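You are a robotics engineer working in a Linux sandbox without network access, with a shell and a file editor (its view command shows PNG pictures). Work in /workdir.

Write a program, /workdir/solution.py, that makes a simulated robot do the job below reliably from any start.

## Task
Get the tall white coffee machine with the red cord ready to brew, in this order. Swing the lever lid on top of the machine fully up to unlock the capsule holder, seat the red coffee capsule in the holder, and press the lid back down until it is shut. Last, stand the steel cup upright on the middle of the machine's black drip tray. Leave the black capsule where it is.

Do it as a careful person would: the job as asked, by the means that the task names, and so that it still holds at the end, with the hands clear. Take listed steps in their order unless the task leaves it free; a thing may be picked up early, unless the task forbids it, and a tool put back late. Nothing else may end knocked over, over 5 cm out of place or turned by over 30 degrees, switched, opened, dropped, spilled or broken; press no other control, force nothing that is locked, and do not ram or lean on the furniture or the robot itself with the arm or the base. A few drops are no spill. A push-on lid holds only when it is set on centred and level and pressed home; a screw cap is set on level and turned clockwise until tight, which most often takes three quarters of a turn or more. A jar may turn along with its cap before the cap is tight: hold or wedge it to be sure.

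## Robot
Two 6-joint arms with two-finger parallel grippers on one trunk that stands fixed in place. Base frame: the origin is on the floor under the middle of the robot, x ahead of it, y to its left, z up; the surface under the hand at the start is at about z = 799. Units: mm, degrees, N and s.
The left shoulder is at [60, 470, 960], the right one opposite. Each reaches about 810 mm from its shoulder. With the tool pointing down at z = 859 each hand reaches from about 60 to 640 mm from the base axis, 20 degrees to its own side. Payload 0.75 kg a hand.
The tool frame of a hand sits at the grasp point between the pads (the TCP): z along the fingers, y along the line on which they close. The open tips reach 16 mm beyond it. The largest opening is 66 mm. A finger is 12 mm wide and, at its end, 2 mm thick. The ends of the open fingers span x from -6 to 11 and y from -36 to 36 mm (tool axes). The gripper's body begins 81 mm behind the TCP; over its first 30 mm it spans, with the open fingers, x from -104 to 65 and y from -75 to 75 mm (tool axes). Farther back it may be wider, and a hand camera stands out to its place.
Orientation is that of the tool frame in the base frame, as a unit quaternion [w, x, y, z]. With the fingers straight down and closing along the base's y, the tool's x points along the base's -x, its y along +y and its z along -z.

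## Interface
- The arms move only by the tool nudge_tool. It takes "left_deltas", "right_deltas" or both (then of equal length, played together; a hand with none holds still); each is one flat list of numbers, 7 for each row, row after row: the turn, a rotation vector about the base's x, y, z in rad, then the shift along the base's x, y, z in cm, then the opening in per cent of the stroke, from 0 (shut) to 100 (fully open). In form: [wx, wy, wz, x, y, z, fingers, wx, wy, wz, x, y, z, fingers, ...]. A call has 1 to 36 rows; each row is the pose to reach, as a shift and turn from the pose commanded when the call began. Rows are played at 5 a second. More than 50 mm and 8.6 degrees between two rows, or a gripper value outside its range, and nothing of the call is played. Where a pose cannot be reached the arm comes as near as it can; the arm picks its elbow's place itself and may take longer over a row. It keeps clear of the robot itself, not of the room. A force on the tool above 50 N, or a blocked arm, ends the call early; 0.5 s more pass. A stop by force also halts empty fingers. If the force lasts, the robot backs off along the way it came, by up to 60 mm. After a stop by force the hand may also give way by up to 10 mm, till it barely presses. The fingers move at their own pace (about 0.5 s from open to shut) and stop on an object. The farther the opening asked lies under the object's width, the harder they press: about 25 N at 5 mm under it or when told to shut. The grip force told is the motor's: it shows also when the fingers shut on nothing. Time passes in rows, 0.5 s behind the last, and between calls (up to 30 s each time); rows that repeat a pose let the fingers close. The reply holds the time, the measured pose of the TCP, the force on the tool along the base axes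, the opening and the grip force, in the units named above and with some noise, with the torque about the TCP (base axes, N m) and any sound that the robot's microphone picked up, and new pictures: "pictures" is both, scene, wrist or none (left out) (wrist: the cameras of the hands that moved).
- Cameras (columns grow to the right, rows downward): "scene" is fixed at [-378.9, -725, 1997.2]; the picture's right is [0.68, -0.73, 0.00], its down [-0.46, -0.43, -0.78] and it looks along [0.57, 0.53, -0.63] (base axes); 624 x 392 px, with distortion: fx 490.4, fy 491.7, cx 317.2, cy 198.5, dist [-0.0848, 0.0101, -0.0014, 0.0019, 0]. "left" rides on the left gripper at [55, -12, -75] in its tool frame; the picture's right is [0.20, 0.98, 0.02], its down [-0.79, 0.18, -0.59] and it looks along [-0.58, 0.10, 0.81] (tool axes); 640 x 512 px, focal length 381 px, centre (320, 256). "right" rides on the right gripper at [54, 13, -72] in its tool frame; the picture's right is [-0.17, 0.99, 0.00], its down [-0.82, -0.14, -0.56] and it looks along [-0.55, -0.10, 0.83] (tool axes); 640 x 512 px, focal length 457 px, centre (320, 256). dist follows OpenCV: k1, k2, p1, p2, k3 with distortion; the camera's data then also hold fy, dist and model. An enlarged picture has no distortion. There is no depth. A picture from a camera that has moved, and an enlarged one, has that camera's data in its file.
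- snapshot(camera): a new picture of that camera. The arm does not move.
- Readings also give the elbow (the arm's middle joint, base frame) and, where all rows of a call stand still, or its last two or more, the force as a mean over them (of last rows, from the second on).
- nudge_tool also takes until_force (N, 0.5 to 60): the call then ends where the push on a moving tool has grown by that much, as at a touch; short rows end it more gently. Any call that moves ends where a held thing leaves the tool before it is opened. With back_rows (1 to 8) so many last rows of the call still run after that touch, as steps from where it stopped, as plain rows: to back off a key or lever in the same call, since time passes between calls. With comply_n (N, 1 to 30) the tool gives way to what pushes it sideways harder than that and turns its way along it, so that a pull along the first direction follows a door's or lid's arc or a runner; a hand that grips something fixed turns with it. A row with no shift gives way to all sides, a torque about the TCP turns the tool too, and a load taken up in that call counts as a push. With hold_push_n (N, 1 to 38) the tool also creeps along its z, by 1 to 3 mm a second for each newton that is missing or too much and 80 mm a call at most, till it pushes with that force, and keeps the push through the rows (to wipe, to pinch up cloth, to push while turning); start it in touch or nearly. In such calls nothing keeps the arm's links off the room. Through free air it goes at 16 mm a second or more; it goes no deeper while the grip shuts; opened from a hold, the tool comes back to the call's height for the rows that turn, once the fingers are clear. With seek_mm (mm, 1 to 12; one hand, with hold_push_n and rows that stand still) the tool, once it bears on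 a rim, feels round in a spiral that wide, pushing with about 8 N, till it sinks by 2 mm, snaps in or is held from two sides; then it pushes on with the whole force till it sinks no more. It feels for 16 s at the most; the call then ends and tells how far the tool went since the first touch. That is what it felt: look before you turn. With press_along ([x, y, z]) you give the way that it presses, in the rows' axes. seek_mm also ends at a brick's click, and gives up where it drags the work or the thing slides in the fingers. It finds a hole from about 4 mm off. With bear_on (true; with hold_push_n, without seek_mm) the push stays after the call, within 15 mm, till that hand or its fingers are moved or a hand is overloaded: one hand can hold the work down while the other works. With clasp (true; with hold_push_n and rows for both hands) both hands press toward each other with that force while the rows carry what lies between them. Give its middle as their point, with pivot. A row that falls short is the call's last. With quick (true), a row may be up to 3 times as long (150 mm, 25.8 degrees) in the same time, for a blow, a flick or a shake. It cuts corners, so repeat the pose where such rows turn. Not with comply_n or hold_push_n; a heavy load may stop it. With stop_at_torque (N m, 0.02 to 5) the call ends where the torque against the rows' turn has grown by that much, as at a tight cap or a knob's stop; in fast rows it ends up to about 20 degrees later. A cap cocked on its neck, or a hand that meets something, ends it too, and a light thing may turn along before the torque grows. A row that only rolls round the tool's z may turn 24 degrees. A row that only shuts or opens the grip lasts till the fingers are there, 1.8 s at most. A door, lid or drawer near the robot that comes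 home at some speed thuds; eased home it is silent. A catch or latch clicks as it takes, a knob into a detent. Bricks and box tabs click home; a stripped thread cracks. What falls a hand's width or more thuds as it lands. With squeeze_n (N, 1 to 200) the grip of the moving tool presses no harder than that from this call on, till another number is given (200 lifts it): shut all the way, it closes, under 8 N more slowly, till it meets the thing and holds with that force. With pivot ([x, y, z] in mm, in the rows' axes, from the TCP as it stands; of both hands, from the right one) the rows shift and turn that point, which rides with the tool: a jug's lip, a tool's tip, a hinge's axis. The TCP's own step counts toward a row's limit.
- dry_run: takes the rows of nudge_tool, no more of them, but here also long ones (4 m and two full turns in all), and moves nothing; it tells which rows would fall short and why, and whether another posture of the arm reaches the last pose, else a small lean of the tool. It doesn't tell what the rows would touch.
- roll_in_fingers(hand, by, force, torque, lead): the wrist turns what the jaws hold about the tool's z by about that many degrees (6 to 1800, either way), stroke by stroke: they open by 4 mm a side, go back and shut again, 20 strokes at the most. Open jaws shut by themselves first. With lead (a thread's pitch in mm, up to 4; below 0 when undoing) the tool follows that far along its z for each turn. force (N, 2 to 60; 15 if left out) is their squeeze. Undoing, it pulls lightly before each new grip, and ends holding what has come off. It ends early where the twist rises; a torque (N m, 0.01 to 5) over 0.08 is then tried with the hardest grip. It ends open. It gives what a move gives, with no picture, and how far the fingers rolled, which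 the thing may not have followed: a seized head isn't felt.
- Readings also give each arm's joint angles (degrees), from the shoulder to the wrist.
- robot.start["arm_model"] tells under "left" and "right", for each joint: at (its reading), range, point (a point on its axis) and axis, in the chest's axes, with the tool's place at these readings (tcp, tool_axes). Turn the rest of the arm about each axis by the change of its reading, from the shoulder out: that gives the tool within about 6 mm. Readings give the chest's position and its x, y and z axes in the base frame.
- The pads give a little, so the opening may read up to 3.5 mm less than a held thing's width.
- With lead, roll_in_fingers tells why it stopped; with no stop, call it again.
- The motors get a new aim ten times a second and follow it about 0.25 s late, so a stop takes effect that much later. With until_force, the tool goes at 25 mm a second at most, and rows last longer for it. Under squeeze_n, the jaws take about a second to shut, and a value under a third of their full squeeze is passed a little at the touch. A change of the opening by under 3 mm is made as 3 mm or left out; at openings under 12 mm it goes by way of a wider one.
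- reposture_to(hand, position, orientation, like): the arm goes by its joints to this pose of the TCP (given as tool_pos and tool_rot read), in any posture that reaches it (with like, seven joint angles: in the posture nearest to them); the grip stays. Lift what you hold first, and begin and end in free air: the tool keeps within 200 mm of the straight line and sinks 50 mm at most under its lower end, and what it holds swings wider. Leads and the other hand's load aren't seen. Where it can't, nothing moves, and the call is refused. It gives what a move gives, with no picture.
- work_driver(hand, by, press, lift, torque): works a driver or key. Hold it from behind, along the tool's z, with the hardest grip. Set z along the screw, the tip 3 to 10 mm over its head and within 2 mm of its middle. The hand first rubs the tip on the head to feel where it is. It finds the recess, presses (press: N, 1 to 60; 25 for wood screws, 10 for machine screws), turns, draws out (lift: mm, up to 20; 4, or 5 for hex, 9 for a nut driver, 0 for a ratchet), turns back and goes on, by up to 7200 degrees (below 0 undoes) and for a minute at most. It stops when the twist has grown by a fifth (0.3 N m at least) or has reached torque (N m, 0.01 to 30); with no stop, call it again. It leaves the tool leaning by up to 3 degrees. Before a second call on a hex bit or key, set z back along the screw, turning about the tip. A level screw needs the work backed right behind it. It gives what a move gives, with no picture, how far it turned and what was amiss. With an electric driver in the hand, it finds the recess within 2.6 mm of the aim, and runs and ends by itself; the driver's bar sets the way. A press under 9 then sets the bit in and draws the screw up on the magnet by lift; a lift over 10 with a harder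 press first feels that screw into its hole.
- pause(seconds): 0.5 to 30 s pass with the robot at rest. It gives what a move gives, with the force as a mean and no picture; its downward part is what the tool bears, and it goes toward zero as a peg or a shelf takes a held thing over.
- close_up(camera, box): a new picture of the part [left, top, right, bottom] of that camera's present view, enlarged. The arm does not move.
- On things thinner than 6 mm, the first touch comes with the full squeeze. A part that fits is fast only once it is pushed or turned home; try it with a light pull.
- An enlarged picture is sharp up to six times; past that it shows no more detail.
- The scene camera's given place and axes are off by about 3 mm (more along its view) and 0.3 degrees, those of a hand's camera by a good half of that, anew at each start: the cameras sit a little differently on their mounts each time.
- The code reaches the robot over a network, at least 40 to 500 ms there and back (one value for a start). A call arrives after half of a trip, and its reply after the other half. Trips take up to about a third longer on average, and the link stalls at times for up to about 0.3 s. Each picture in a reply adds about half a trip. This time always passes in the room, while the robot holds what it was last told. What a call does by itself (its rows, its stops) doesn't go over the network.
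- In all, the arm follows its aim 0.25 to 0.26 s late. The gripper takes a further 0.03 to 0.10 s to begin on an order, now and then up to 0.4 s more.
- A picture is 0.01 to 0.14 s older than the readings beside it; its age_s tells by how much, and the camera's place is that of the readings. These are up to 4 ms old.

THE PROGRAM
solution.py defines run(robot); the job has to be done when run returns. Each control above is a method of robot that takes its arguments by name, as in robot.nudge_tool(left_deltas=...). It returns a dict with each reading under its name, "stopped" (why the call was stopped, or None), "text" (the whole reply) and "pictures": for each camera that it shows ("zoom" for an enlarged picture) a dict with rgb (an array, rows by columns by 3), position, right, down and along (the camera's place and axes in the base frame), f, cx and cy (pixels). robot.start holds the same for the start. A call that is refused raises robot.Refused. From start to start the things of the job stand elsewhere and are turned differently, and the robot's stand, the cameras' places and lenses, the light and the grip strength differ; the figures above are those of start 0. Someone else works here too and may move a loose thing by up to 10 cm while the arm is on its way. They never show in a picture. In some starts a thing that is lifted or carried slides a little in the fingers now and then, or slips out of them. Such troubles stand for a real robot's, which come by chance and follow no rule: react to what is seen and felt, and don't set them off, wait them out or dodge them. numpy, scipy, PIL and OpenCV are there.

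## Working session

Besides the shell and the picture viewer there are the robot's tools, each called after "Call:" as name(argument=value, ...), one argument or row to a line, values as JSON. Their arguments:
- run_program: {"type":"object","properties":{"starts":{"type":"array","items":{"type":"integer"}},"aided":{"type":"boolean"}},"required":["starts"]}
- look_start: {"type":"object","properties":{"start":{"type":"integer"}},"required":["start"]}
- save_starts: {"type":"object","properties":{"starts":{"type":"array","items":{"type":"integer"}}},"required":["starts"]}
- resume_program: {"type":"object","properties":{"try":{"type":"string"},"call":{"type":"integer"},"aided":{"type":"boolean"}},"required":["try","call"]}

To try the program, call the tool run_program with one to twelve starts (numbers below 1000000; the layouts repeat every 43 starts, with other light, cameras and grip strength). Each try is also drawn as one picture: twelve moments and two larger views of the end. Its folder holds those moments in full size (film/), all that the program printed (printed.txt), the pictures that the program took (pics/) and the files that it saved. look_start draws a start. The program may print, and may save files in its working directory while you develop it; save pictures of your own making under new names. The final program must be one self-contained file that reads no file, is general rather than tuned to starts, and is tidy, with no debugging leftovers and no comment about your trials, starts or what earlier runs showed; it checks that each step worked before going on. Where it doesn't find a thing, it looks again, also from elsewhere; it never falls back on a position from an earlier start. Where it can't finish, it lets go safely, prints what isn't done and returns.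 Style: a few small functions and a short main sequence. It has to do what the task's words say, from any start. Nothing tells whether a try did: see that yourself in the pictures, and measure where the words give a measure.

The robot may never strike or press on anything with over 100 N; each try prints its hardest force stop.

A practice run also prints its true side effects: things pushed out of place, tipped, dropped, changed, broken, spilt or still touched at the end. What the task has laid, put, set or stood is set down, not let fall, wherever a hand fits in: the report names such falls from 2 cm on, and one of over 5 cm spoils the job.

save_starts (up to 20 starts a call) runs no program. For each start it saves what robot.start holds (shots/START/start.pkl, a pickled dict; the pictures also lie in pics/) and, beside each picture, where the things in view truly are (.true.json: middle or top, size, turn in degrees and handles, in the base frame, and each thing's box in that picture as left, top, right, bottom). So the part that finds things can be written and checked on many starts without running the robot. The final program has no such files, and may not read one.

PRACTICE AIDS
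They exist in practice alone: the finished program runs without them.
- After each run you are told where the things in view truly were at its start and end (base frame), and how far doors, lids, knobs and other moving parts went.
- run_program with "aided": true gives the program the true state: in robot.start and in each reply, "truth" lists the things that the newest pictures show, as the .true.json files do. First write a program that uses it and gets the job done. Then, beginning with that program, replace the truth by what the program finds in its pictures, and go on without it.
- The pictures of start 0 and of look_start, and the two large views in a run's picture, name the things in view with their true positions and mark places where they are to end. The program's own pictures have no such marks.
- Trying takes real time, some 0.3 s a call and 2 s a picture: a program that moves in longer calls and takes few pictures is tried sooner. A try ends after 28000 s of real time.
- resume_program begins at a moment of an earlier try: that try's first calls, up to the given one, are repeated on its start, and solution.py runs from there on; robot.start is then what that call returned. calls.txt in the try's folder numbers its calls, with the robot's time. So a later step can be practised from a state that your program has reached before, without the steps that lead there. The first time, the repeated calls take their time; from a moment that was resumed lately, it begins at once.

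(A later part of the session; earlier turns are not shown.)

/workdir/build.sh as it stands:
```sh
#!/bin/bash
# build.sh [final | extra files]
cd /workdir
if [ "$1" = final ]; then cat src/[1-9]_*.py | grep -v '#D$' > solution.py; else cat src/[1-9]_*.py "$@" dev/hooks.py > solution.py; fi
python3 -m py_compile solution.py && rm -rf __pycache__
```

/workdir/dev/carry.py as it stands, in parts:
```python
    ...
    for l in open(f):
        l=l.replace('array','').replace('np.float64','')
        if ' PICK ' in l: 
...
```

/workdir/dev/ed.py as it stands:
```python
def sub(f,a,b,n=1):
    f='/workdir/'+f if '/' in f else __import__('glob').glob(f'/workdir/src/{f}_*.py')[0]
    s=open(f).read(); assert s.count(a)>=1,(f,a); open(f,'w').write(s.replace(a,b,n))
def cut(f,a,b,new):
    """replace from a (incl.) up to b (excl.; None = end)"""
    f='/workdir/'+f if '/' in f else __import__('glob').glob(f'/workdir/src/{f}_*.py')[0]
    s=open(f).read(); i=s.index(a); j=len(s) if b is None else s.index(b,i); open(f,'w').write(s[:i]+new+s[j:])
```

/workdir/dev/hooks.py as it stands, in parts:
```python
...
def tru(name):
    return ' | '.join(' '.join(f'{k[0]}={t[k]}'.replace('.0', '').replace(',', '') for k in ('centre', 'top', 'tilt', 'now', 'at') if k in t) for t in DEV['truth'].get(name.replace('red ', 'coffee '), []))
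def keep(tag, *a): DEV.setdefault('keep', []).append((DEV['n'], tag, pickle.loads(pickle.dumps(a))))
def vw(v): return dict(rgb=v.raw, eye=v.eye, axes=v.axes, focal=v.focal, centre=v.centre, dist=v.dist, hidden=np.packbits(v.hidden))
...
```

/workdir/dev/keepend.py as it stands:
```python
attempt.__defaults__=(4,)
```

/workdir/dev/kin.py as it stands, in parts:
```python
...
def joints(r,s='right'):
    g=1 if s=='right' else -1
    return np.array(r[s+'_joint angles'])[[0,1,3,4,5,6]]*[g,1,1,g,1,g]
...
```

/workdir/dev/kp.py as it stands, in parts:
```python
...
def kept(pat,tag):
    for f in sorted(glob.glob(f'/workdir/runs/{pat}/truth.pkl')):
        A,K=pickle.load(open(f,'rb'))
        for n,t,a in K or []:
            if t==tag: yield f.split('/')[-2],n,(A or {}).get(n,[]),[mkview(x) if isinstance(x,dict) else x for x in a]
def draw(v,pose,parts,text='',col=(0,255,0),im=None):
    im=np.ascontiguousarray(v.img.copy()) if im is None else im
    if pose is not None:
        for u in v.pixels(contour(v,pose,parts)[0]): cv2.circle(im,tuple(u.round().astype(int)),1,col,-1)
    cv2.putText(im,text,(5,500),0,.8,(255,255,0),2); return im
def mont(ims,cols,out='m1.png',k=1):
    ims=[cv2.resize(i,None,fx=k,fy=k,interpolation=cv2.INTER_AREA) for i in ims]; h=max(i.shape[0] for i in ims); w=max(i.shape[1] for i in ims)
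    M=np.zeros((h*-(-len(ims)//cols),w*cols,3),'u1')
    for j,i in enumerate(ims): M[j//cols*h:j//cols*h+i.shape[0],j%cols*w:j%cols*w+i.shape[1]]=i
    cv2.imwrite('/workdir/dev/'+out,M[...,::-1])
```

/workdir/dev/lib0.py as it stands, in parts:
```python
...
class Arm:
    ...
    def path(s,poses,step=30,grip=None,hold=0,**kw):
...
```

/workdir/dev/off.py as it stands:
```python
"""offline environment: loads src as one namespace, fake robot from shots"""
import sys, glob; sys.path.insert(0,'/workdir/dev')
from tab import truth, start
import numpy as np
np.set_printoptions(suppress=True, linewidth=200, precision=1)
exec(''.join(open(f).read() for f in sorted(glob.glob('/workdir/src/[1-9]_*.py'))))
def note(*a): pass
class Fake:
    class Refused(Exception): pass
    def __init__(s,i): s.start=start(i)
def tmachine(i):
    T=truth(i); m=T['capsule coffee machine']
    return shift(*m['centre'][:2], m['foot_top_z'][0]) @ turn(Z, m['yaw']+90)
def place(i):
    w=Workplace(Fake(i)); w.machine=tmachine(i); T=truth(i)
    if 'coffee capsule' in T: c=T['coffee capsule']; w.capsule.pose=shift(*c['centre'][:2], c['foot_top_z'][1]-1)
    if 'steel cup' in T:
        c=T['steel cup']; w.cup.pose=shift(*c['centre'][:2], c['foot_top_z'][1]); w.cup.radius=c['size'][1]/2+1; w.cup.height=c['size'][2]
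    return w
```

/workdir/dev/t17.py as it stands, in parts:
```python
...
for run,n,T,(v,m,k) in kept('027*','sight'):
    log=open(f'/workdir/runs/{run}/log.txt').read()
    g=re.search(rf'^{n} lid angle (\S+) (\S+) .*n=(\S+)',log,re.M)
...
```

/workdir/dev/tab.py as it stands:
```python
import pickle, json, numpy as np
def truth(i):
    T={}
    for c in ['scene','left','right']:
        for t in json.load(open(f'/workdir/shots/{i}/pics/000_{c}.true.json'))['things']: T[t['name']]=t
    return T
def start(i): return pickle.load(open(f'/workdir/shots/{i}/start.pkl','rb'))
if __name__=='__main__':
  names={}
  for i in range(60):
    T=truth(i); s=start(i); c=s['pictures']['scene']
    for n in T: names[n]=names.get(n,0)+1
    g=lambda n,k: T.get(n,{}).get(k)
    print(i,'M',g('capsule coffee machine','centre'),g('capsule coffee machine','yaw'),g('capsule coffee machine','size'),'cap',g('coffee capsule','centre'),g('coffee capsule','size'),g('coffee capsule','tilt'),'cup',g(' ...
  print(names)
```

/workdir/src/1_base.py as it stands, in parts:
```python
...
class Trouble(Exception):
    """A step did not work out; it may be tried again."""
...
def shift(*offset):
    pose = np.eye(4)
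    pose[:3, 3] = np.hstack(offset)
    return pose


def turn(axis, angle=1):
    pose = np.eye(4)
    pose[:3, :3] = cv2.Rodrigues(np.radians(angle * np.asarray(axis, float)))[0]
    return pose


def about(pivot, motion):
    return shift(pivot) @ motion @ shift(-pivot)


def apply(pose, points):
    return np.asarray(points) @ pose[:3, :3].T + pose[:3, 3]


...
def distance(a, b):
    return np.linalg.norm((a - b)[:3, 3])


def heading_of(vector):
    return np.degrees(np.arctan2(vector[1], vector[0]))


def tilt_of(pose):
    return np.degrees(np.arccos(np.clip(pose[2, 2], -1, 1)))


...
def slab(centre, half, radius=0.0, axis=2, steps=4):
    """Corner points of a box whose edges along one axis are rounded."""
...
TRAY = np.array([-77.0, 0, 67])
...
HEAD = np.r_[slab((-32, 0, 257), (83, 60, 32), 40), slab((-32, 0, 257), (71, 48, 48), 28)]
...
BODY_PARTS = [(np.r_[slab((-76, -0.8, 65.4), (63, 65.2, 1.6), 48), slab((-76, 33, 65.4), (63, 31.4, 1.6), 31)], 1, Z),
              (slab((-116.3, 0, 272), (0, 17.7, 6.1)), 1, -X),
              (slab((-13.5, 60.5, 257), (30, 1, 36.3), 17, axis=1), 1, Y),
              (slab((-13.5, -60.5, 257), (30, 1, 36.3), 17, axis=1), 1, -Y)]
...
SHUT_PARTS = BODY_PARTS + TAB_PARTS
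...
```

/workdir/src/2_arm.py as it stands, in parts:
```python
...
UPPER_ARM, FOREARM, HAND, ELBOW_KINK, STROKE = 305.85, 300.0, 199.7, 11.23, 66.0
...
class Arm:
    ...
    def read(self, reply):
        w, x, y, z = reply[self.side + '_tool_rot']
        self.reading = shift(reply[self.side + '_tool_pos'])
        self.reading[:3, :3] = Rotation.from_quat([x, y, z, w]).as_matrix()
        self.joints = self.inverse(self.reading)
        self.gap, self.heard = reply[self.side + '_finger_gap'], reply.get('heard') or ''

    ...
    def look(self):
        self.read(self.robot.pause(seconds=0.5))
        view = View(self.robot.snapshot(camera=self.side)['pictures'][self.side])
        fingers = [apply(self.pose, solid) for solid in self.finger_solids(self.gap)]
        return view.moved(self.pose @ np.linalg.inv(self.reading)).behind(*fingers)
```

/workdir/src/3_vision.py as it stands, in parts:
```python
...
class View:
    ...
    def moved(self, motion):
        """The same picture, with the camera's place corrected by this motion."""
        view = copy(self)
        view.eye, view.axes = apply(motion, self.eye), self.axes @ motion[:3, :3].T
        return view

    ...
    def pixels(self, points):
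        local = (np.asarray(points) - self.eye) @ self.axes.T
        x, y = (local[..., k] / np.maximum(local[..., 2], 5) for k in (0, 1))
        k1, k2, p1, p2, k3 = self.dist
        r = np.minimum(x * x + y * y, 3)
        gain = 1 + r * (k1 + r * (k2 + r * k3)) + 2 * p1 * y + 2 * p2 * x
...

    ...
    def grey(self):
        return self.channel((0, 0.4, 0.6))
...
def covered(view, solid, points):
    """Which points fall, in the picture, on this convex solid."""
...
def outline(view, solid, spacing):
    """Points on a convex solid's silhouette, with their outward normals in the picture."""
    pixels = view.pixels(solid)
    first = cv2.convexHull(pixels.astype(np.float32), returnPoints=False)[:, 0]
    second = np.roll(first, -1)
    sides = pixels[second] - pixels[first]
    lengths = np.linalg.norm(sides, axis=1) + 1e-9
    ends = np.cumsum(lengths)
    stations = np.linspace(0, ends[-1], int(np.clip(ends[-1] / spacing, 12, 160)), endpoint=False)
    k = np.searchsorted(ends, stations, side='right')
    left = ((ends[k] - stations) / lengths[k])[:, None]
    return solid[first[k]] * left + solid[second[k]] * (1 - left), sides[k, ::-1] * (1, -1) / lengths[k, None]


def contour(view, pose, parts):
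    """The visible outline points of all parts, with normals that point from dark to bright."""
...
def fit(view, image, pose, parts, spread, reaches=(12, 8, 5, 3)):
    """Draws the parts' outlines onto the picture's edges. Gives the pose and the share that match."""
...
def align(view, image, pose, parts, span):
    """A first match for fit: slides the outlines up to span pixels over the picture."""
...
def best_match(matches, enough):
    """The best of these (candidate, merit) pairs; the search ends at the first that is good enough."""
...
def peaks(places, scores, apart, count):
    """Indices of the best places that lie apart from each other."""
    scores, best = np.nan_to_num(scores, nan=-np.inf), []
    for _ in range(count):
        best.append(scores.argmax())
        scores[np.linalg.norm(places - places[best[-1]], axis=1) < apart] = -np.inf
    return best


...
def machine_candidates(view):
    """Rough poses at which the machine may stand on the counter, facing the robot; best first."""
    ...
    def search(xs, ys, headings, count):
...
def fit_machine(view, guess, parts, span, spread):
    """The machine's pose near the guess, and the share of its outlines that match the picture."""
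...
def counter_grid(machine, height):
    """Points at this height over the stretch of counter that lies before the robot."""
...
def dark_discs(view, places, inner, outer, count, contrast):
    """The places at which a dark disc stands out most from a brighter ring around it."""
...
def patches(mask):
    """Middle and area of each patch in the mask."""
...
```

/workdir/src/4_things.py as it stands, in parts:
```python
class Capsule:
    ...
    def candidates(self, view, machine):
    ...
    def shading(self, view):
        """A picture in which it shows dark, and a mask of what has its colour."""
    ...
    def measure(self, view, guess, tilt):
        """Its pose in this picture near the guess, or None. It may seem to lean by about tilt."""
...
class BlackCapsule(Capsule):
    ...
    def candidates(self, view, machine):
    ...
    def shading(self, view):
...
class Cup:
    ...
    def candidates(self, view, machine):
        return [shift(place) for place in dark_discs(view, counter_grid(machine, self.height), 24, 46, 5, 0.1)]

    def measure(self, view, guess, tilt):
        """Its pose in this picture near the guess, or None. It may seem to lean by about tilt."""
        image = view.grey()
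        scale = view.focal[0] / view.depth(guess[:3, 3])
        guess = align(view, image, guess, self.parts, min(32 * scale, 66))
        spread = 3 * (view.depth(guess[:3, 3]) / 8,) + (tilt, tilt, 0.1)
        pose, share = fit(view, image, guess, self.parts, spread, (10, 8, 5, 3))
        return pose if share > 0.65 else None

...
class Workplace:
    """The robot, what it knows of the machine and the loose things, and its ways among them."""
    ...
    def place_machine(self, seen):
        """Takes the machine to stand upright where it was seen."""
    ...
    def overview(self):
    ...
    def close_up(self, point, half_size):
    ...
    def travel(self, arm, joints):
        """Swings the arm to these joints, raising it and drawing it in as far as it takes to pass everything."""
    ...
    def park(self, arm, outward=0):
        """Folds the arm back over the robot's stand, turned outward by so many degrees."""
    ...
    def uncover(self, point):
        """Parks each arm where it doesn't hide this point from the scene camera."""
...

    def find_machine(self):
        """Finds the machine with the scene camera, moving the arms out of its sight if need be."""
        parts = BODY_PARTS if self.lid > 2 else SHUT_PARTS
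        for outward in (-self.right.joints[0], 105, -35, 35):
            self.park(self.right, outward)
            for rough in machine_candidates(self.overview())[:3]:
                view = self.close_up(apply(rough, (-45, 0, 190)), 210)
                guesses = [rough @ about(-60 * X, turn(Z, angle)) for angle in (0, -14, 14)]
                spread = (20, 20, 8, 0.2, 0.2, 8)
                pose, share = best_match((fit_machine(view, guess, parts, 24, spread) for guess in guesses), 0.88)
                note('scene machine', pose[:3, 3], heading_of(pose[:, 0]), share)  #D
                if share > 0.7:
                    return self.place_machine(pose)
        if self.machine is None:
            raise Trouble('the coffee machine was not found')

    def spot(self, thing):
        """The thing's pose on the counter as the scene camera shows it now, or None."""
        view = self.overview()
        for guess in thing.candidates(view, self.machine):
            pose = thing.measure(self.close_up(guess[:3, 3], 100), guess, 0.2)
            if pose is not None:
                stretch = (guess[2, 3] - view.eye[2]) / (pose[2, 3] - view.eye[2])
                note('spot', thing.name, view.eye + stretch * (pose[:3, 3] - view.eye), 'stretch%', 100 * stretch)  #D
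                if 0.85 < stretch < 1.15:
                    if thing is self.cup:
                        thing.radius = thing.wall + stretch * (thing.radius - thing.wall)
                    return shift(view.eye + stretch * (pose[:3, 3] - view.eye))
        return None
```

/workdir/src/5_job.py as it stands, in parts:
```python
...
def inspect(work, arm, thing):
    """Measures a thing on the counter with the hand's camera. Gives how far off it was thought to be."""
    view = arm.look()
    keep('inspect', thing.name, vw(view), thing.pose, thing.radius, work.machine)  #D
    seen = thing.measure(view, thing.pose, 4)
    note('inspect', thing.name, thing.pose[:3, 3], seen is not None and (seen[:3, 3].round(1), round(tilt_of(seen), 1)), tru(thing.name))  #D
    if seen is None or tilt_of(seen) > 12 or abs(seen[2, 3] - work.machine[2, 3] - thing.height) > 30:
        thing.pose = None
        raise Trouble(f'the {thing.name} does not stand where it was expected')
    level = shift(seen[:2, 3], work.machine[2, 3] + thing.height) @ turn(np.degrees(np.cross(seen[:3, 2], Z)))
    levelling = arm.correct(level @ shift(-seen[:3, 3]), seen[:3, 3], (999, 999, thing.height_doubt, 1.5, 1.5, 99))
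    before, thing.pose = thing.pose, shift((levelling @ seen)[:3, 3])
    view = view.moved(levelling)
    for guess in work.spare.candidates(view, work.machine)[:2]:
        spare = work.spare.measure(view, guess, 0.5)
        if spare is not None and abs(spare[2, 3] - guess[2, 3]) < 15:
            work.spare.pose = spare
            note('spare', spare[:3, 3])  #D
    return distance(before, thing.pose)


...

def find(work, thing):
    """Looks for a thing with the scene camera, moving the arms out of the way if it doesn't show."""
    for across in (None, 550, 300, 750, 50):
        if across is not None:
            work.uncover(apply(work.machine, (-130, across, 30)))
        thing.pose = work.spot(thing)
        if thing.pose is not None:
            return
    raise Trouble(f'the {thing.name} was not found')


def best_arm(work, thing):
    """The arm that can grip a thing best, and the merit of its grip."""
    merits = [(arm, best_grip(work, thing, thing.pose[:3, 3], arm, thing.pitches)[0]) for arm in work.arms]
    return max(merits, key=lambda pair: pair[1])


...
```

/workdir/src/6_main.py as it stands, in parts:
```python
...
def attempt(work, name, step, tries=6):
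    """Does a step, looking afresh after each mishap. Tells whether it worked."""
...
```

View /workdir/dev/m1.png

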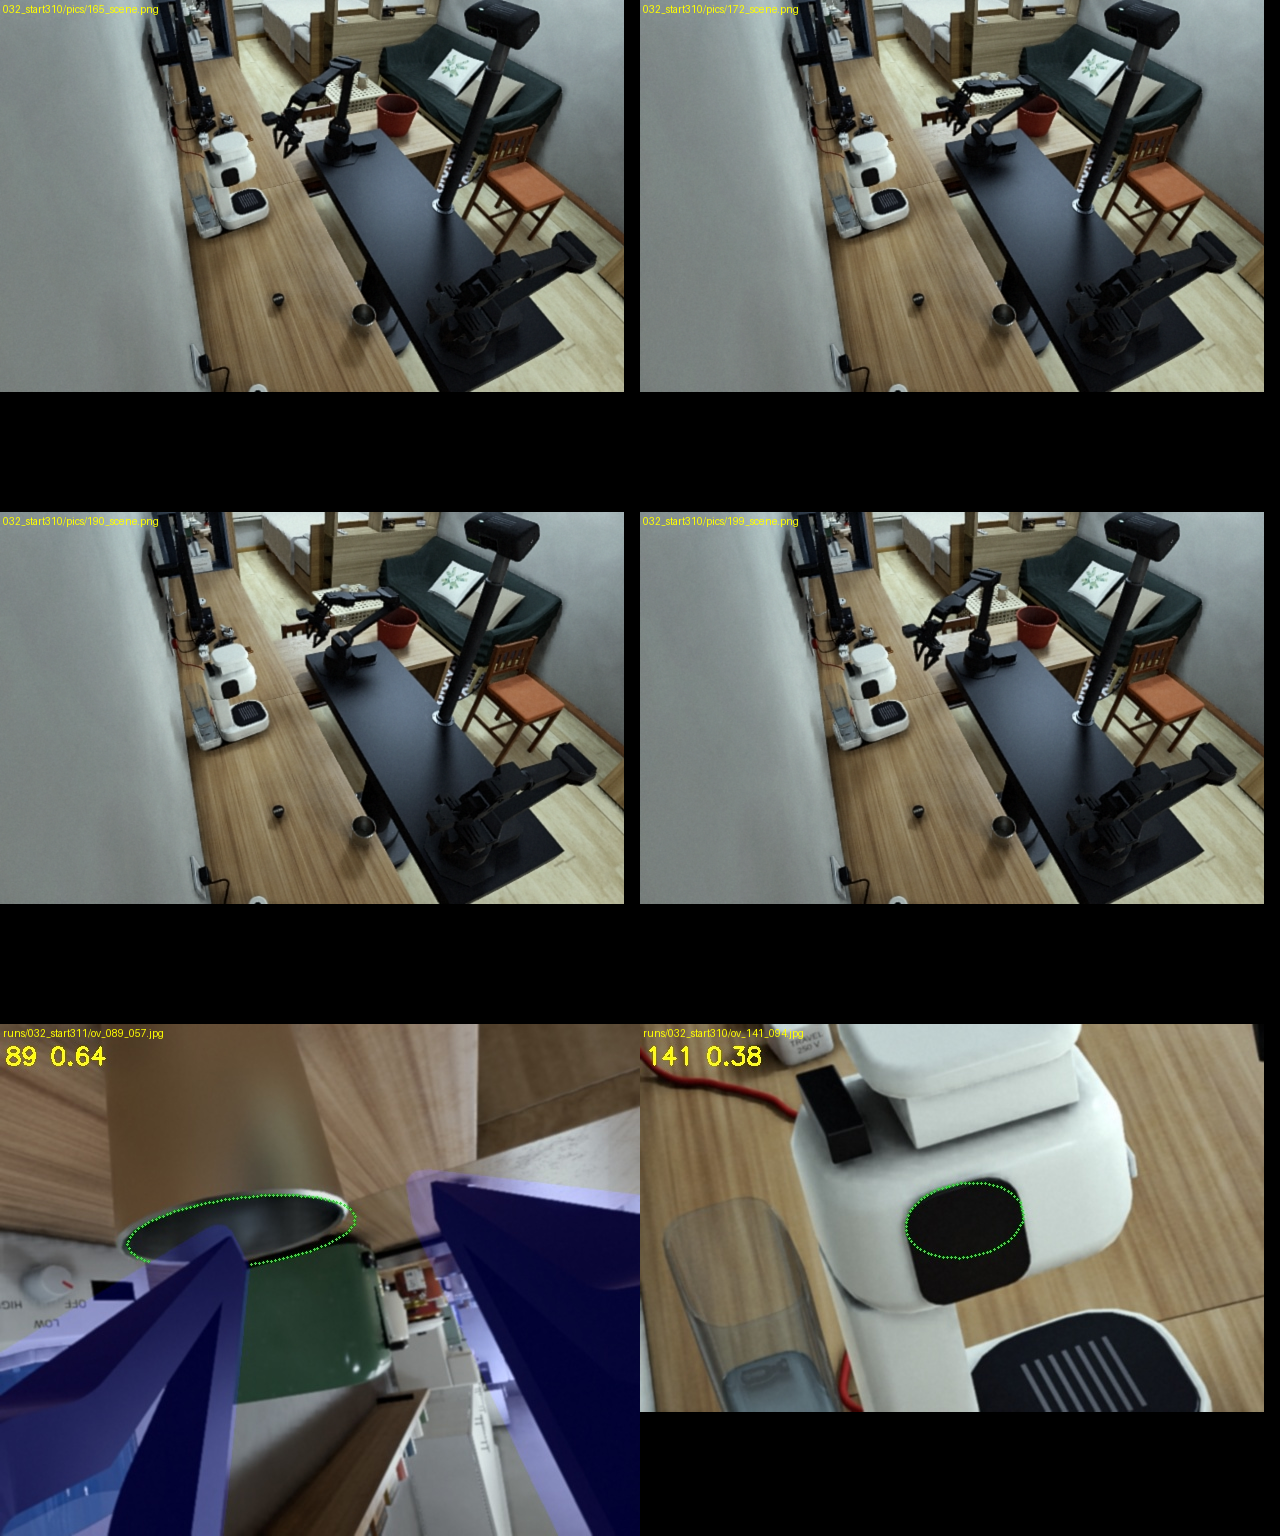

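```bash
cd /workdir && python3 - <<'E'
import sys; sys.path.insert(0,'dev')
from ed import *
sub('4','''        return [shift(place) for place in dark_discs(view, counter_grid(machine, self.height), 24, 46, 5, 0.1)]
''','''        places = counter_grid(machine, self.height)
        for solid in (HEAD, slab(TRAY, (70, 70, 0), 40)):
            places = places[~covered(view, apply(machine, solid), places)]
        return [shift(place) for place in dark_discs(view, places, 24, 46, 7, 0.05)]
''')
sub('4','''        guess = align(view, image, guess, self.parts, min(32 * scale, 66))
        spread = 3 * (view.depth(guess[:3, 3]) / 8,) + (tilt, tilt, 0.1)
        pose, share = fit(view, image, guess, self.parts, spread, (10, 8, 5, 3))
''','''        starts = align(view, image, guess, self.parts, min(32 * scale, 66)), guess
        spread = 3 * (view.depth(guess[:3, 3]) / 8,) + (tilt, tilt, 0.1)
        pose, share = best_match((fit(view, image, start, self.parts, spread, (10, 8, 5, 3)) for start in starts), 0.9)
''')
cut('4','    def find_machine','    def spot','''    def look_out(self, arm, bearing):
        """A picture of the counter in this direction, taken with the hand raised high."""
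        arm.opening = STROKE
        self.travel(arm, np.array([bearing, -36, 96, 0, 108, 0.0]))
        return arm.look()

    def outlooks(self):
        """Pictures to look for the machine in: the scene with the arm here and there, then from the hand."""
        for outward in (-self.right.joints[0], 105, -35, 35):
            self.park(self.right, outward)
            yield self.overview()
        for bearing in (15, -40):
            yield self.look_out(self.right, bearing)

    def find_machine(self):
        parts = BODY_PARTS if self.lid > 2 else SHUT_PARTS
        for wide in self.outlooks():
            for rough in machine_candidates(wide)[:3]:
                view, tilt = (self.close_up(apply(rough, (-45, 0, 190)), 210), 0.2) if wide is self.scene else (wide, 3)
                guesses = [rough @ about(-60 * X, turn(Z, angle)) for angle in (0, -14, 14)]
                spread = (20, 20, 8, tilt, tilt, 8)
                pose, share = best_match((fit_machine(view, guess, parts, 24, spread) for guess in guesses), 0.88)
                note('scene machine', pose[:3, 3], heading_of(pose[:, 0]), share)  #D
                if share > 0.7:
                    return self.place_machine(pose)
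        if self.machine is None:
            raise Trouble('the coffee machine was not found')

    def glimpse(self, thing, view, tilt):
        """The thing's pose on the counter as this picture of a hand's camera shows it, or None."""
        for guess in ([] if thing.pose is None else [thing.pose]) + thing.candidates(view, self.machine)[:3]:
            depth = view.depth(guess[:3, 3])
            seen = thing.measure(view, guess, tilt) if depth > 60 else None
            if seen is not None and tilt_of(seen) < 12 and abs(seen[2, 3] - guess[2, 3]) < 8 + (1 + tilt) * depth / 40:
                return seen
        return None

''')
sub('5','''    seen = thing.measure(view, thing.pose, 4)
''','''    seen = work.glimpse(thing, view, 4)
''')
sub('5','''    if seen is None or tilt_of(seen) > 12 or abs(seen[2, 3] - work.machine[2, 3] - thing.height) > 30:
''','''    if seen is None:
''')
cut('5','    view = view.moved(levelling)','    return distance(before','''    spare = work.glimpse(work.spare, view.moved(levelling), 0.5)
    if spare is not None:
        work.spare.pose = spare
        note('spare', spare[:3, 3])  #D
''')
cut('5','def find(work','def best_arm','''def sightings(work, thing):
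    """Looks for a thing again and again: in the scene, with the arms out of the way, and from each hand."""
    yield work.spot(thing)
    places = [apply(work.machine, (-130, across, 30)) for across in (550, 300, 750, 50)]
    for place in places:
        work.uncover(place)
        yield work.spot(thing)
    for arm, place in product(work.arms, places[:2]):
        view = work.look_out(arm, arm.bearing(place))
        keep('out', thing.name, vw(view), work.machine)  #D
        work.park(arm)
        yield work.glimpse(thing, view, 3)


def find(work, thing):
    seen = next((pose for pose in sightings(work, thing) if pose is not None), None)
    if seen is None:
        raise Trouble(f'the {thing.name} was not found')
    note('found', seen[:3, 3], tru(thing.name))  #D
    thing.pose = shift(seen[:2, 3], work.machine[2, 3] + thing.height)


''')
E
cat > dev/blind.py <<'E'
attempt.__defaults__=(3,)
Workplace.spot=lambda s,t: None
Workplace.uncover=lambda s,p: None
def _ol(self):
    for bearing in (15, -40):
        v=self.look_out(self.right, bearing); keep('mout',vw(v)); yield v
Workplace.outlooks=_ol
E
./build.sh dev/blind.py; cd dev; cat > t23.py <<'E'
from kp import *
import time
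w=place(0); n0=0
for pat in ('032*','028*'):
  for run,n,T,(name,v,pose,rad,m) in kept(pat,'inspect'):
    th=w.cup if 'cup' in name else w.capsule
    w.machine=m; th.pose=pose; th.radius=rad
    t=time.time(); old=th.measure(v,pose,4); s=w.glimpse(th,v,4); n0+=1
    if s is None or old is None or distance(s,pose)>18: print(run,n,name,old is not None,s is not None and (s-pose)[:3,3],round(time.time()-t,1))
print(n0)
E
python3 t23.py
```

```text
032_start302 85 steel cup True [ 5.1 16.7 -6.3] 0.4
032_start302 112 steel cup True [  0.8 -20.3  -4.3] 0.4
032_start303 134 steel cup True [ 15.1 -13.4  -4.9] 0.4
032_start304 118 steel cup False False 0.7
032_start305 135 steel cup True [28.  -8.3 -3.5] 0.5
032_start306 138 steel cup True [22.2  6.6 -5.2] 0.5
032_start307 122 steel cup False [124.7  -6.5  -5.2] 0.8
032_start309 63 red capsule True [-19.2  -5.4  -4.9] 0.2
032_start309 116 steel cup True [14.9 11.5 -2.6] 0.5
032_start309 140 steel cup True [ -8.2 -18.2  -8.6] 0.4
032_start310 135 steel cup False False 0.5
032_start312 138 steel cup True [ -2.4 -16.2  -8. ] 0.4
028_start14 87 steel cup True [ 15.  -24.9  18.7] 0.4
028_start14 110 steel cup True [-11.  -15.7  -5.9] 0.5
028_start28 132 steel cup True [23.9 -7.5 -7.3] 0.4
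028_start36 138 steel cup True [  6.3 -16.3  -5.4] 0.5
162
```

```bash
cd /workdir/dev && cat > t24.py <<'E'
from kp import *
w=place(0); ims=[]
for run,n,T,(name,v,pose,rad,m) in kept('032*','inspect'):
    if (run[-3:],n) not in (('304',118),('307',122),('310',135),('311',89)): continue
    th=w.cup; w.machine=m; th.pose=pose; th.radius=rad
    s=w.glimpse(th,v,4); im=draw(v,s,th.parts,run)
    for g in th.candidates(v,m)[:3]: draw(v,g,th.parts,col=(255,0,0),im=im)
    if s is not None: print(run,fit(v,v.grey(),s,th.parts,None,())[1],len(contour(v,s,th.parts)[0]),len(outline(v,apply(s,th.parts[0][0]),4)[0]))
    ims.append(im)
mont(ims,2,k=.8)
E
python3 t24.py
```

```text
032_start307 0.7166666666666667 60 60
032_start311 0.8526315789473684 95 119
```

View /workdir/dev/m1.png

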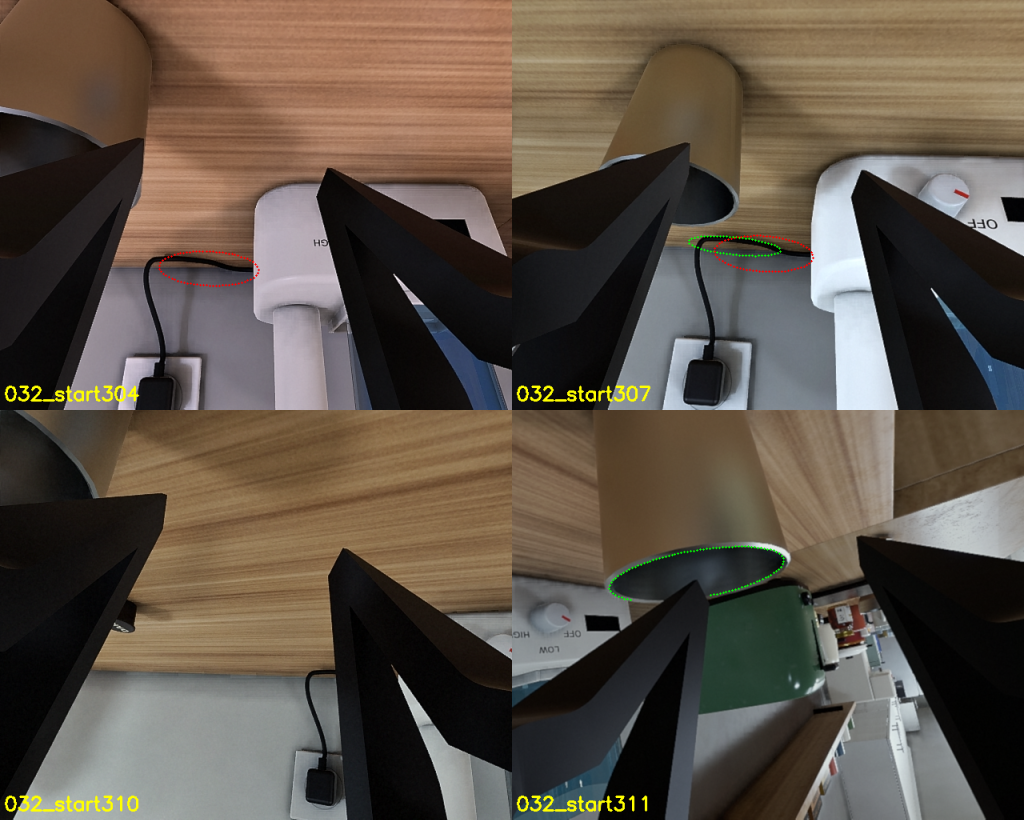

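```bash
cd /workdir && python3 - <<'E'
import sys; sys.path.insert(0,'dev')
from ed import *
cut('4','        for guess in ([] if thing.pose','        return None\n\n    def spot','''        guesses = [guess for guess in thing.candidates(view, self.machine)
                   if view.eye[2] - guess[2, 3] > 0.35 * distance(guess, shift(view.eye))]
        for guess in guesses if thing.pose is None else [thing.pose] + guesses[:2]:
            seen, leeway = thing.measure(view, guess, tilt), 10 + (1 + tilt) * view.depth(guess[:3, 3]) / 40
            if seen is not None and tilt_of(seen) < 12 and abs(seen[2, 3] - guess[2, 3]) < leeway:
                return seen
''')
E
./build.sh dev/blind.py; cd dev; python3 t23.py | grep False
```

```text
032_start304 118 steel cup False False 0.6
032_start307 122 steel cup False [124.7  -6.5  -5.2] 0.8
032_start310 135 steel cup False False 0.5
```

Call:
run_program(
  starts=[310,314,320],
  aided=true,
)

```text
start 310: the program ran to its end; ended at 390 s after 227 calls; force stops 0; side effects: none; picture: runs/033_start310/film.png
truly, at the start (base frame, mm): capsule lid middle [556.0, -266.0, 1135.0], turned to -0.0 degrees (shut 0.0, open 100.0); coffee capsule middle [394.0, 204.0, 805.0], turned 25.0 degrees; capsule holder top [552.0, -268.0, 1096.0], turned -81.0 degrees; steel cup middle [332.0, 369.0, 828.0], turned 170.0 degrees; coffee machine drip tray top [525.0, -272.0, 858.0], turned -81.0 degrees; humidifier mist dial middle [556.0, 516.0, 833.0], turned to 0.0 degrees (shut 0.0, open 120.0); humidifier tank middle [638.0, 573.0, 946.0], turned -89.0 degrees; capsule coffee machine middle [601.0, -260.0, 954.0], turned -81.0 degrees
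truly, at the end (base frame, mm): capsule lid middle [556.0, -265.0, 1135.0], turned to -0.0 degrees (shut 0.0, open 100.0); capsule holder top [551.0, -267.0, 1096.0], turned -81.0 degrees; steel cup middle [522.0, -268.0, 895.0], turned 157.0 degrees; coffee machine drip tray top [525.0, -271.0, 858.0], turned -81.0 degrees; humidifier mist dial middle [556.0, 516.0, 833.0], turned to 0.0 degrees (shut 0.0, open 120.0)
truly, parts that move: capsule lid turns from 0 (shut) to 100 (open) degrees: -0 at the start, -0 to 100 on the way, -0 at the end; humidifier mist dial turns from 0 (shut) to 120 (open) degrees: 0 at the start, 0 to 0 on the way, 0 at the end; long coffee key slides from 0 (shut) to 2 (open) mm: -0 at the start, -0 to -0 on the way, -0 at the end; espresso key slides from 0 (shut) to 2 (open) mm: -0 at the start, -0 to -0 on the way, -0 at the end; toaster browning dial turns from 0 (shut) to 250 (open) degrees: 100 at the start, 100 to 100 on the way, 100 at the end; long counter near door turns from 0 (shut) to 100 (open) degrees: 0 at the start, 0 to 0 on the way, 0 at the end; long counter far door turns from 0 (shut) to 100 (open) degrees: 0 at the start, 0 to 0 on the way, 0 at the end; toaster lever slides from 0 (shut) to 76 (open) mm: -0 at the start, -0 to -0 on the way, -0 at the end
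Trying to stand the cup on the tray: the left arm was stopped: stopped in row 10 (left hand): the held thing left the tool; the commanded pose is now the measured one
The machine is ready to brew.

start 314: the program ran to its end; ended at 259 s after 141 calls; force stops 0; side effects: none; picture: runs/033_start314/film.png
truly, at the start (base frame, mm): capsule lid middle [391.0, -838.0, 1143.0], turned to -0.0 degrees (shut 0.0, open 100.0); coffee capsule middle [549.0, -332.0, 813.0], turned 52.0 degrees; steel cup middle [750.0, -279.0, 839.0], turned -139.0 degrees; coffee machine drip tray top [363.0, -823.0, 866.0], turned -120.0 degrees; long coffee key middle [319.0, -818.0, 1042.0], slid to -0.0 (shut 0.0, open 2.0); espresso key middle [337.0, -787.0, 1042.0], slid to -0.0 (shut 0.0, open 2.0); capsule coffee machine middle [430.0, -862.0, 961.0], turned -120.0 degrees
truly, at the end (base frame, mm): capsule lid middle [391.0, -838.0, 1143.0], turned to -0.0 degrees (shut 0.0, open 100.0); steel cup middle [360.0, -819.0, 906.0], turned -151.0 degrees; coffee machine drip tray top [363.0, -823.0, 866.0], turned -120.0 degrees
truly, parts that move: capsule lid turns from 0 (shut) to 100 (open) degrees: -0 at the start, -0 to 100 on the way, -0 at the end; long coffee key slides from 0 (shut) to 2 (open) mm: -0 at the start, -0 to -0 on the way, -0 at the end; espresso key slides from 0 (shut) to 2 (open) mm: -0 at the start, -0 to -0 on the way, -0 at the end; humidifier mist dial turns from 0 (shut) to 120 (open) degrees: 0 at the start, 0 to 0 on the way, 0 at the end; long counter near door turns from 0 (shut) to 100 (open) degrees: 0 at the start, 0 to 0 on the way, 0 at the end; long counter far door turns from 0 (shut) to 100 (open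) degrees: 0 at the start, 0 to 0 on the way, 0 at the end; toaster browning dial turns from 0 (shut) to 250 (open) degrees: 100 at the start, 100 to 100 on the way, 100 at the end
The machine is ready to brew.

start 320: the program ran to its end; ended at 189 s after 81 calls; force stops 0; side effects: none; picture: runs/033_start320/film.png
truly, at the start (base frame, mm): capsule lid middle [533.0, -330.0, 1153.0], turned to -0.0 degrees (shut 0.0, open 100.0); coffee capsule middle [397.0, 221.0, 822.0], turned 136.0 degrees; steel cup middle [322.0, 264.0, 851.0], turned 110.0 degrees; coffee machine drip tray top [502.0, -333.0, 876.0], turned -85.0 degrees; long coffee key middle [463.0, -355.0, 1052.0], slid to -0.0 (shut 0.0, open 2.0); espresso key middle [460.0, -319.0, 1052.0], slid to -0.0 (shut 0.0, open 2.0); capsule coffee machine middle [579.0, -326.0, 971.0], turned -85.0 degrees; humidifier mist dial middle [589.0, 451.0, 851.0], turned to 0.0 degrees (shut 0.0, open 120.0); humidifier tank middle [675.0, 502.0, 964.0], turned -93.0 degrees; long spoon middle [318.0, 779.0, 811.0], turned 177.0 degrees
truly, at the end (base frame, mm): capsule lid middle [625.0, -321.0, 1211.0], turned to 100.0 degrees (shut 0.0, open 100.0); coffee capsule middle [397.0, 221.0, 822.0], turned 136.0 degrees; capsule holder top [529.0, -331.0, 1114.0], turned -85.0 degrees; steel cup middle [322.0, 264.0, 851.0], turned 110.0 degrees; coffee machine drip tray top [502.0, -333.0, 876.0], turned -85.0 degrees; long coffee key middle [463.0, -355.0, 1052.0], slid to -0.0 (shut 0.0, open 2.0); espresso key middle [460.0, -319.0, 1052.0], slid to -0.0 (shut 0.0, open 2.0); long spoon middle [318.0, 779.0, 811.0], turned 177.0 degrees; capsule coffee machine middle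 [579.0, -326.0, 971.0], turned -85.0 degrees; toaster browning dial middle [444.0, 773.0, 847.0], turned to 100.0 degrees (shut 0.0, open 250.0); humidifier mist dial middle [589.0, 451.0, 851.0], turned to 0.0 degrees (shut 0.0, open 120.0)
truly, parts that move: capsule lid turns from 0 (shut) to 100 (open) degrees: -0 at the start, -0 to 100 on the way, 100 at the end; long coffee key slides from 0 (shut) to 2 (open) mm: -0 at the start, -0 to -0 on the way, -0 at the end; espresso key slides from 0 (shut) to 2 (open) mm: -0 at the start, -0 to -0 on the way, -0 at the end; humidifier mist dial turns from 0 (shut) to 120 (open) degrees: 0 at the start, 0 to 0 on the way, 0 at the end; toaster browning dial turns from 0 (shut) to 250 (open) degrees: 100 at the start, 100 to 100 on the way, 100 at the end
Trying to seat the red capsule: the red capsule was not found
Trying to seat the red capsule: the red capsule was not found
Trying to seat the red capsule: the red capsule was not found
Not done: seat the red capsule, press the lid shut, stand the cup on the tray
```

```bash
cd /workdir && for s in 310 314 320; do ./lg $s | grep -e '==' -e 'scene m' -e found -e TROUBLE -e inspect -e 'release ' -e PUT -e CRASH -e DONE | sed -E 's/np.float64//; s/array//; s/ \|.*//' | cut -c1-130; done
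```

```text
== /workdir/runs/033_start310
4 scene machine [597.8 -241.1 798.5] 8.5 1.0
25 DONE swing the lid up
40 found [400.3 211.4 807 ] c=[394 204 805] t=0 a=40
43 inspect red capsule [400.3 211.4 825.4] (([394.4, 205.8, 814.2]), (1.4)) c=[394 204 805] t=0 a=43
46 inspect red capsule [400.2 205.5 825.2] (([398.2, 203.5, 826.2]), (0.6)) c=[394 204 805] t=0 a=46
64 PUT 1.9 [1.9 -0.7 -0 -0.4 1.8 4.3]
64 release c=[363 4 805] t=1 a=64
70 inspect red capsule [366.9 3.2 827.5] (([362.2, 18.6, 819.6]), (0.7)) c=[363 4 805] t=0 a=70
73 inspect red capsule [362.7 19.5 823 ] (([361.1, 18.8, 823.3]), (0.8)) c=[363 4 805] t=0 a=73
86 release c=[551 -268 1116] t=3 a=86
91 DONE seat the red capsule
119 DONE press the lid shut
126 found [345.7 399.9 856 ] c=[332 369 828] t=0 a=126
129 inspect steel cup [345.7 399.9 881.1] (([333.1, 373.6, 873 ]), (0.7)) c=[332 369 828] t=0 a=129
132 inspect steel cup [334.1 373.3 873.4] (([332.9, 374.2, 873.8]), (0.7)) c=[332 369 828] t=0 a=132
135 inspect steel cup [333.2 373.3 874.5] (([334.8, 370 , 874.1]), (0.4)) c=[332 369 828] t=0 a=135
144 TROUBLE the left arm was stopped: stopped in row 10 (left hand): the held thing left the tool; the commanded pose is now the m
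152 found [454.8 295.3 858.9] c=[443 275 828] t=0 a=152
155 inspect steel cup [454.8 295.3 881.1] (([447.4, 276.8, 875.7]), (0.7)) c=[443 275 828] t=0 a=155
158 inspect steel cup [446.9 277.2 875.7] (([446.8, 274.7, 875.1]), (0.5)) c=[443 275 828] t=0 a=158
175 PUT 1.5 [-1.9 -1.6 -0.7 -0 1.6 4.1]
175 release c=[378 -1 829] t=3 a=175
181 inspect steel cup [376.3 5.2 877.1] (([381.6, 9.2, 877.7]), (1.4)) c=[377 -2 828] t=0 a=181
184 inspect steel cup [381.2 9.3 877.6] (([380.5, 10.4, 876.3]), (0.9)) c=[377 -2 828] t=0 a=184
203 PUT 0.48 [3 1 -0.2 -0.5 0 1.2 3.5]
203 release c=[490 -271 899] t=10 a=203
226 DONE stand the cup on the tray
== /workdir/runs/033_start314
4 scene machine [571.2 -444.7 818.4] 53.8 0.5
4 scene machine [691.4 -331.5 841.2] -46.4 0.35
4 scene machine [632.9 -535.8 781.8] 24.9 0.39
7 scene machine [417.2 -885.7 805.7] -33.5 0.99
27 DONE swing the lid up
34 found [580.6 -363 811.1] c=[549 -332 813] t=0 a=34
37 inspect red capsule [580.6 -363 832 ] (([563.8, -359.6, 823.4]), (1.8)) c=[549 -332 813] t=0 a=37
40 inspect red capsule [564.6 -361 828.5] (([563.2, -362 , 830 ]), (1.3)) c=[549 -332 813] t=0 a=40
53 release c=[387 -836 1125] t=3 a=53
58 DONE seat the red capsule
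82 DONE press the lid shut
89 found [821.5 -318.7 846.5] c=[750 -279 839] t=0 a=89
92 inspect steel cup [821.5 -318.7 882.2] (([774.9, -325.3, 878.5]), (1.1)) c=[750 -279 839] t=0 a=92
95 inspect steel cup [774.6 -324.8 878.7] (([774.5, -323.1, 878.6]), (0.3)) c=[750 -279 839] t=0 a=95
98 inspect steel cup [774.5 -323.1 878.8] (([770.3, -324.6, 881.4]), (1.1)) c=[750 -279 839] t=0 a=98
116 PUT 4.0 [-3.8 -3 -0.1 -0.2 1.8 3.9]
116 release c=[340 -814 911] t=15 a=116
140 DONE stand the cup on the tray
== /workdir/runs/033_start320
4 scene machine [583.8 -335.3 809.1] 3.9 1.0
24 DONE swing the lid up
43 TROUBLE the red capsule was not found
62 TROUBLE the red capsule was not found
81 TROUBLE the red capsule was not found
```

```bash
cd /workdir && python3 - <<'E'
import sys; sys.path.insert(0,'dev')
from ed import *
cut('4','        guesses = [guess for guess in thing.cand','        return None\n\n    def spot','''        for guess in thing.candidates(view, self.machine)[:3]:
            seen = thing.measure(view, guess, tilt)
            if seen is not None and distance(seen, guess) < view.depth(guess[:3, 3]) / 7:
                return seen
''')
sub('5','''    seen = work.glimpse(thing, view, 4)
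''','''    seen = thing.measure(view, thing.pose, 4)
    if seen is None:
        seen = work.glimpse(thing, view, 4)
''')
sub('5','''    if seen is None:
        thing.pose = None
''','''    if seen is None or tilt_of(seen) > 12 or abs(seen[2, 3] - work.machine[2, 3] - thing.height) > 30:
        thing.pose = None
''')
sub('5','product(work.arms, places[:2])','product(work.arms, places)')
E
cd dev; cat > t23.py <<'E'
from kp import *
import re
w=place(0); k=[0,0,0]
for pat in ('032*','033*'):
  for run,n,T,(name,v,pose,rad,m) in kept(pat,'inspect'):
    th=w.cup if 'cup' in name else w.capsule
    w.machine=m; th.pose=pose; th.radius=rad
    old=th.measure(v,pose,4)
    if old is None: s=w.glimpse(th,v,4); print(run,n,name,s is not None and (s-pose)[:3,3])
    k[0]+=1; k[1]+=w.glimpse(w.spare,v,.5) is not None; k[2]+=bool(re.search(rf'^{n} spare',open(f'/workdir/runs/{run}/log.txt').read(),re.M))
print(k)
ims=[]
for run,n,T,(name,v,m) in kept('033*','out'):
    th=w.cup if 'cup' in name else w.capsule; w.machine=m; w.cup.radius=34.5
    s=w.glimpse(th,v,3)
    if run[-3:]!='320' or n<44: print(run,n,name,s is not None and s[:3,3],[t['centre'] for t in T if t['name']==name.replace('red','coffee')])
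    if run[-3:]=='320' and n<44: ims.append(draw(v,s,th.parts,str(n)))
mont(ims,2,k=.7)
E
python3 t23.py
```

```text
032_start304 118 steel cup [132.5  -4.6  -0. ]
032_start307 122 steel cup [124.7  -6.5  -5.2]
032_start310 135 steel cup False
[115, 39, 43]
033_start310 31 red capsule False [[394.0, 204.0, 805.0]]
033_start310 35 red capsule False [[394.0, 204.0, 805.0]]
033_start310 39 red capsule [400.3 211.4 807. ] [[394.0, 204.0, 805.0]]
033_start310 125 steel cup [345.7 399.9 856. ] [[332.0, 369.0, 828.0]]
033_start310 151 steel cup [454.8 295.3 858.9] [[443.0, 275.0, 828.0]]
033_start314 33 red capsule [ 580.6 -363.   811.1] [[549.0, -332.0, 813.0]]
033_start314 88 steel cup [ 821.5 -318.7  846.5] [[750.0, -279.0, 839.0]]
033_start320 30 red capsule False [[397.0, 221.0, 822.0]]
033_start320 34 red capsule False [[397.0, 221.0, 822.0]]
033_start320 38 red capsule False [[397.0, 221.0, 822.0]]
033_start320 42 red capsule False [[397.0, 221.0, 822.0]]
```

View /workdir/dev/m1.png

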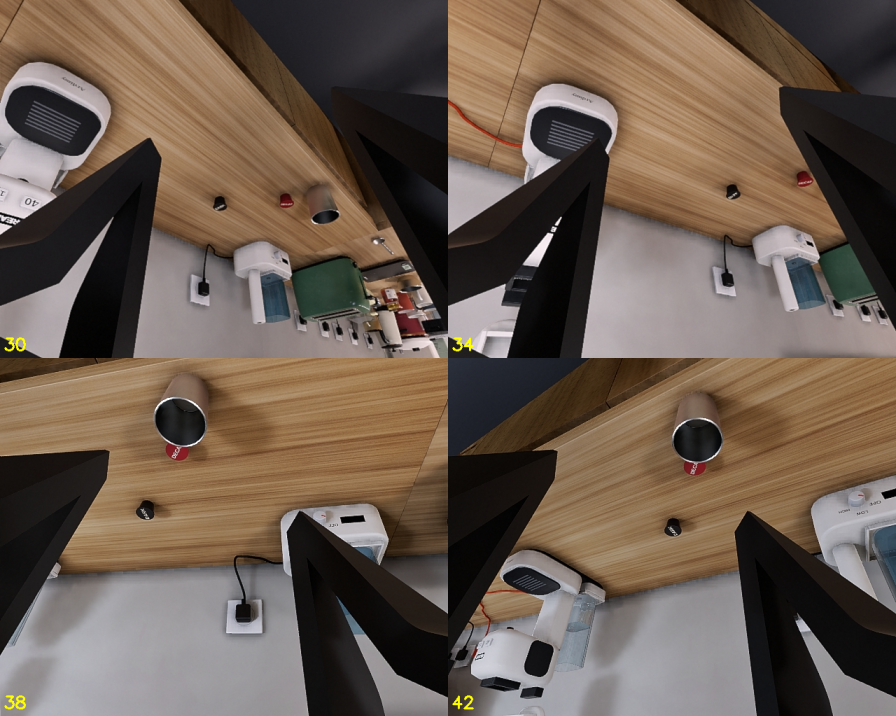

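```bash
cd /workdir/dev; cat > t25.py <<'E'
from kp import *
w=place(0)
for run,n,T,(name,v,m) in kept('033*','out'):
    if n>35 or 'cup' in name: continue
    th=w.capsule
    for g in th.candidates(v,m):
        image,mask=th.shading(v); sc=v.focal[0]/v.depth(g[:3,3]); s=th.measure(v,g,3)
        print(run,n,g[:3,3],[(p.round(),round(a/sc**2)) for p,a in patches(mask) if np.linalg.norm(p-v.pixels(g[:3,3]))<30],s is not None and s[:3,3], fit(v,image,g,th.parts,(7,7,7,3,3,.1),(3,3,3,3))[1],len(contour(v,g,th.parts)[0]))
E
python3 t25.py
```

```text
033_start310 31 [386.8 190.1 825.4] [(array([352., 328.]), 1071)] False 0.0 14
033_start310 31 [ 547.4 -162.4  825.4] [] False 0.0 0
033_start310 31 [202.8 426.  825.4] [] False 0.0 1
033_start310 35 [386.2 194.  825.4] [(array([440., 309.]), 1109)] False 0.0 16
033_start310 35 [ 645.3 -362.4  825.4] [] False 0.0 21
033_start314 33 [ 555.3 -369.1  832. ] [(array([380., 217.]), 1006)] [ 580.6 -363.   811.1] 0.0 21
033_start320 30 [399.  194.8 835. ] [(array([408., 294.]), 112), (array([408., 284.]), 647)] False 0.0 15
033_start320 30 [ 703.  -251.4  835. ] [] False 0.0 0
033_start320 34 [402.6 203.1 835. ] [] False 0.0 0
033_start320 34 [191.5  49.8 835. ] [] False 0.0 11
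033_start320 34 [ 615.7 -461.1  835. ] [(array([ 52., 181.]), 2339)] False 0.0 24
```

```bash
cd /workdir && python3 - <<'E'
import sys; sys.path.insert(0,'dev')
from ed import *
sub('3','spacing, 12, 160','spacing, 18, 160')
sub('4','''        places = counter_grid(machine, self.height)
''','''        places = counter_grid(machine, self.height)
        places = places[view.eye[2] - places[:, 2] > 0.4 * np.linalg.norm(view.eye - places, axis=1)]
''')
E
cd dev; cat > t24.py <<'E'
from kp import *
w=place(0); ims=[]
for run,n,T,(name,v,pose,rad,m) in kept('032*','inspect'):
    if (run[-3:],n) not in (('304',118),('307',122),('310',135),('311',89)): continue
    th=w.cup; w.machine=m; th.pose=pose; th.radius=rad
    for g in th.candidates(v,m)[:3]:
        s=th.measure(v,g,4); f=lambda p:round((v.eye[2]-p[2,3])/np.linalg.norm(v.eye-p[:3,3]),2)
        print(run,f(pose),f(g),s is not None and (f(s),tilt_of(s),fit(v,v.grey(),s,th.parts,None,())[1]))
r=[]
for i in range(60):
    w=place(i); v=w.scene
    if w.cup.pose is None: continue
    c=w.cup.candidates(v,w.machine); d=[distance(g,w.cup.pose) for g in c]
    r.append((i,round((v.eye[2]-w.cup.pose[2,3])/np.linalg.norm(v.eye-w.cup.pose[:3,3]),2),int(np.argmin(d)) if d and min(d)<30 else None))
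print(min(x[1] for x in r),[(x[0],x[2]) for x in r if x[2]!=0])
E
python3 t24.py; python3 t23.py | grep -v 'False \[\['
```

```text
0.5 [(6, None), (26, None), (36, 1), (40, 1), (48, 1), (57, None), (59, 1)]
032_start304 118 steel cup False
032_start307 122 steel cup False
032_start310 135 steel cup False
[115, 39, 43]
033_start310 31 red capsule [397.1 216.9 816.6] [[394.0, 204.0, 805.0]]
033_start310 35 red capsule [398.4 221.  814.8] [[394.0, 204.0, 805.0]]
033_start310 39 red capsule [400.3 211.4 807. ] [[394.0, 204.0, 805.0]]
033_start310 125 steel cup [345.7 399.9 856. ] [[332.0, 369.0, 828.0]]
033_start310 151 steel cup [454.8 295.3 858.9] [[443.0, 275.0, 828.0]]
033_start314 33 red capsule [ 580.6 -363.   811.1] [[549.0, -332.0, 813.0]]
033_start314 88 steel cup [ 821.5 -318.7  846.5] [[750.0, -279.0, 839.0]]
033_start320 30 red capsule [413.7 216.4 829.2] [[397.0, 221.0, 822.0]]
```

```bash
cd /workdir && python3 - <<'E'
import sys; sys.path.insert(0,'dev')
from ed import *
sub('3','''    for _ in range(count):
        best.append(scores.argmax())''','''    for _ in range(min(count, len(places))):
        best.append(scores.argmax())''')
E
cd dev; python3 - <<'E'
from off import *
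w=place(0); v=w.scene.moved(shift(0,0,-1200)); print(w.cup.candidates(v,w.machine))
E
cd ..; ./build.sh dev/keepend.py
```

```text
[]
```

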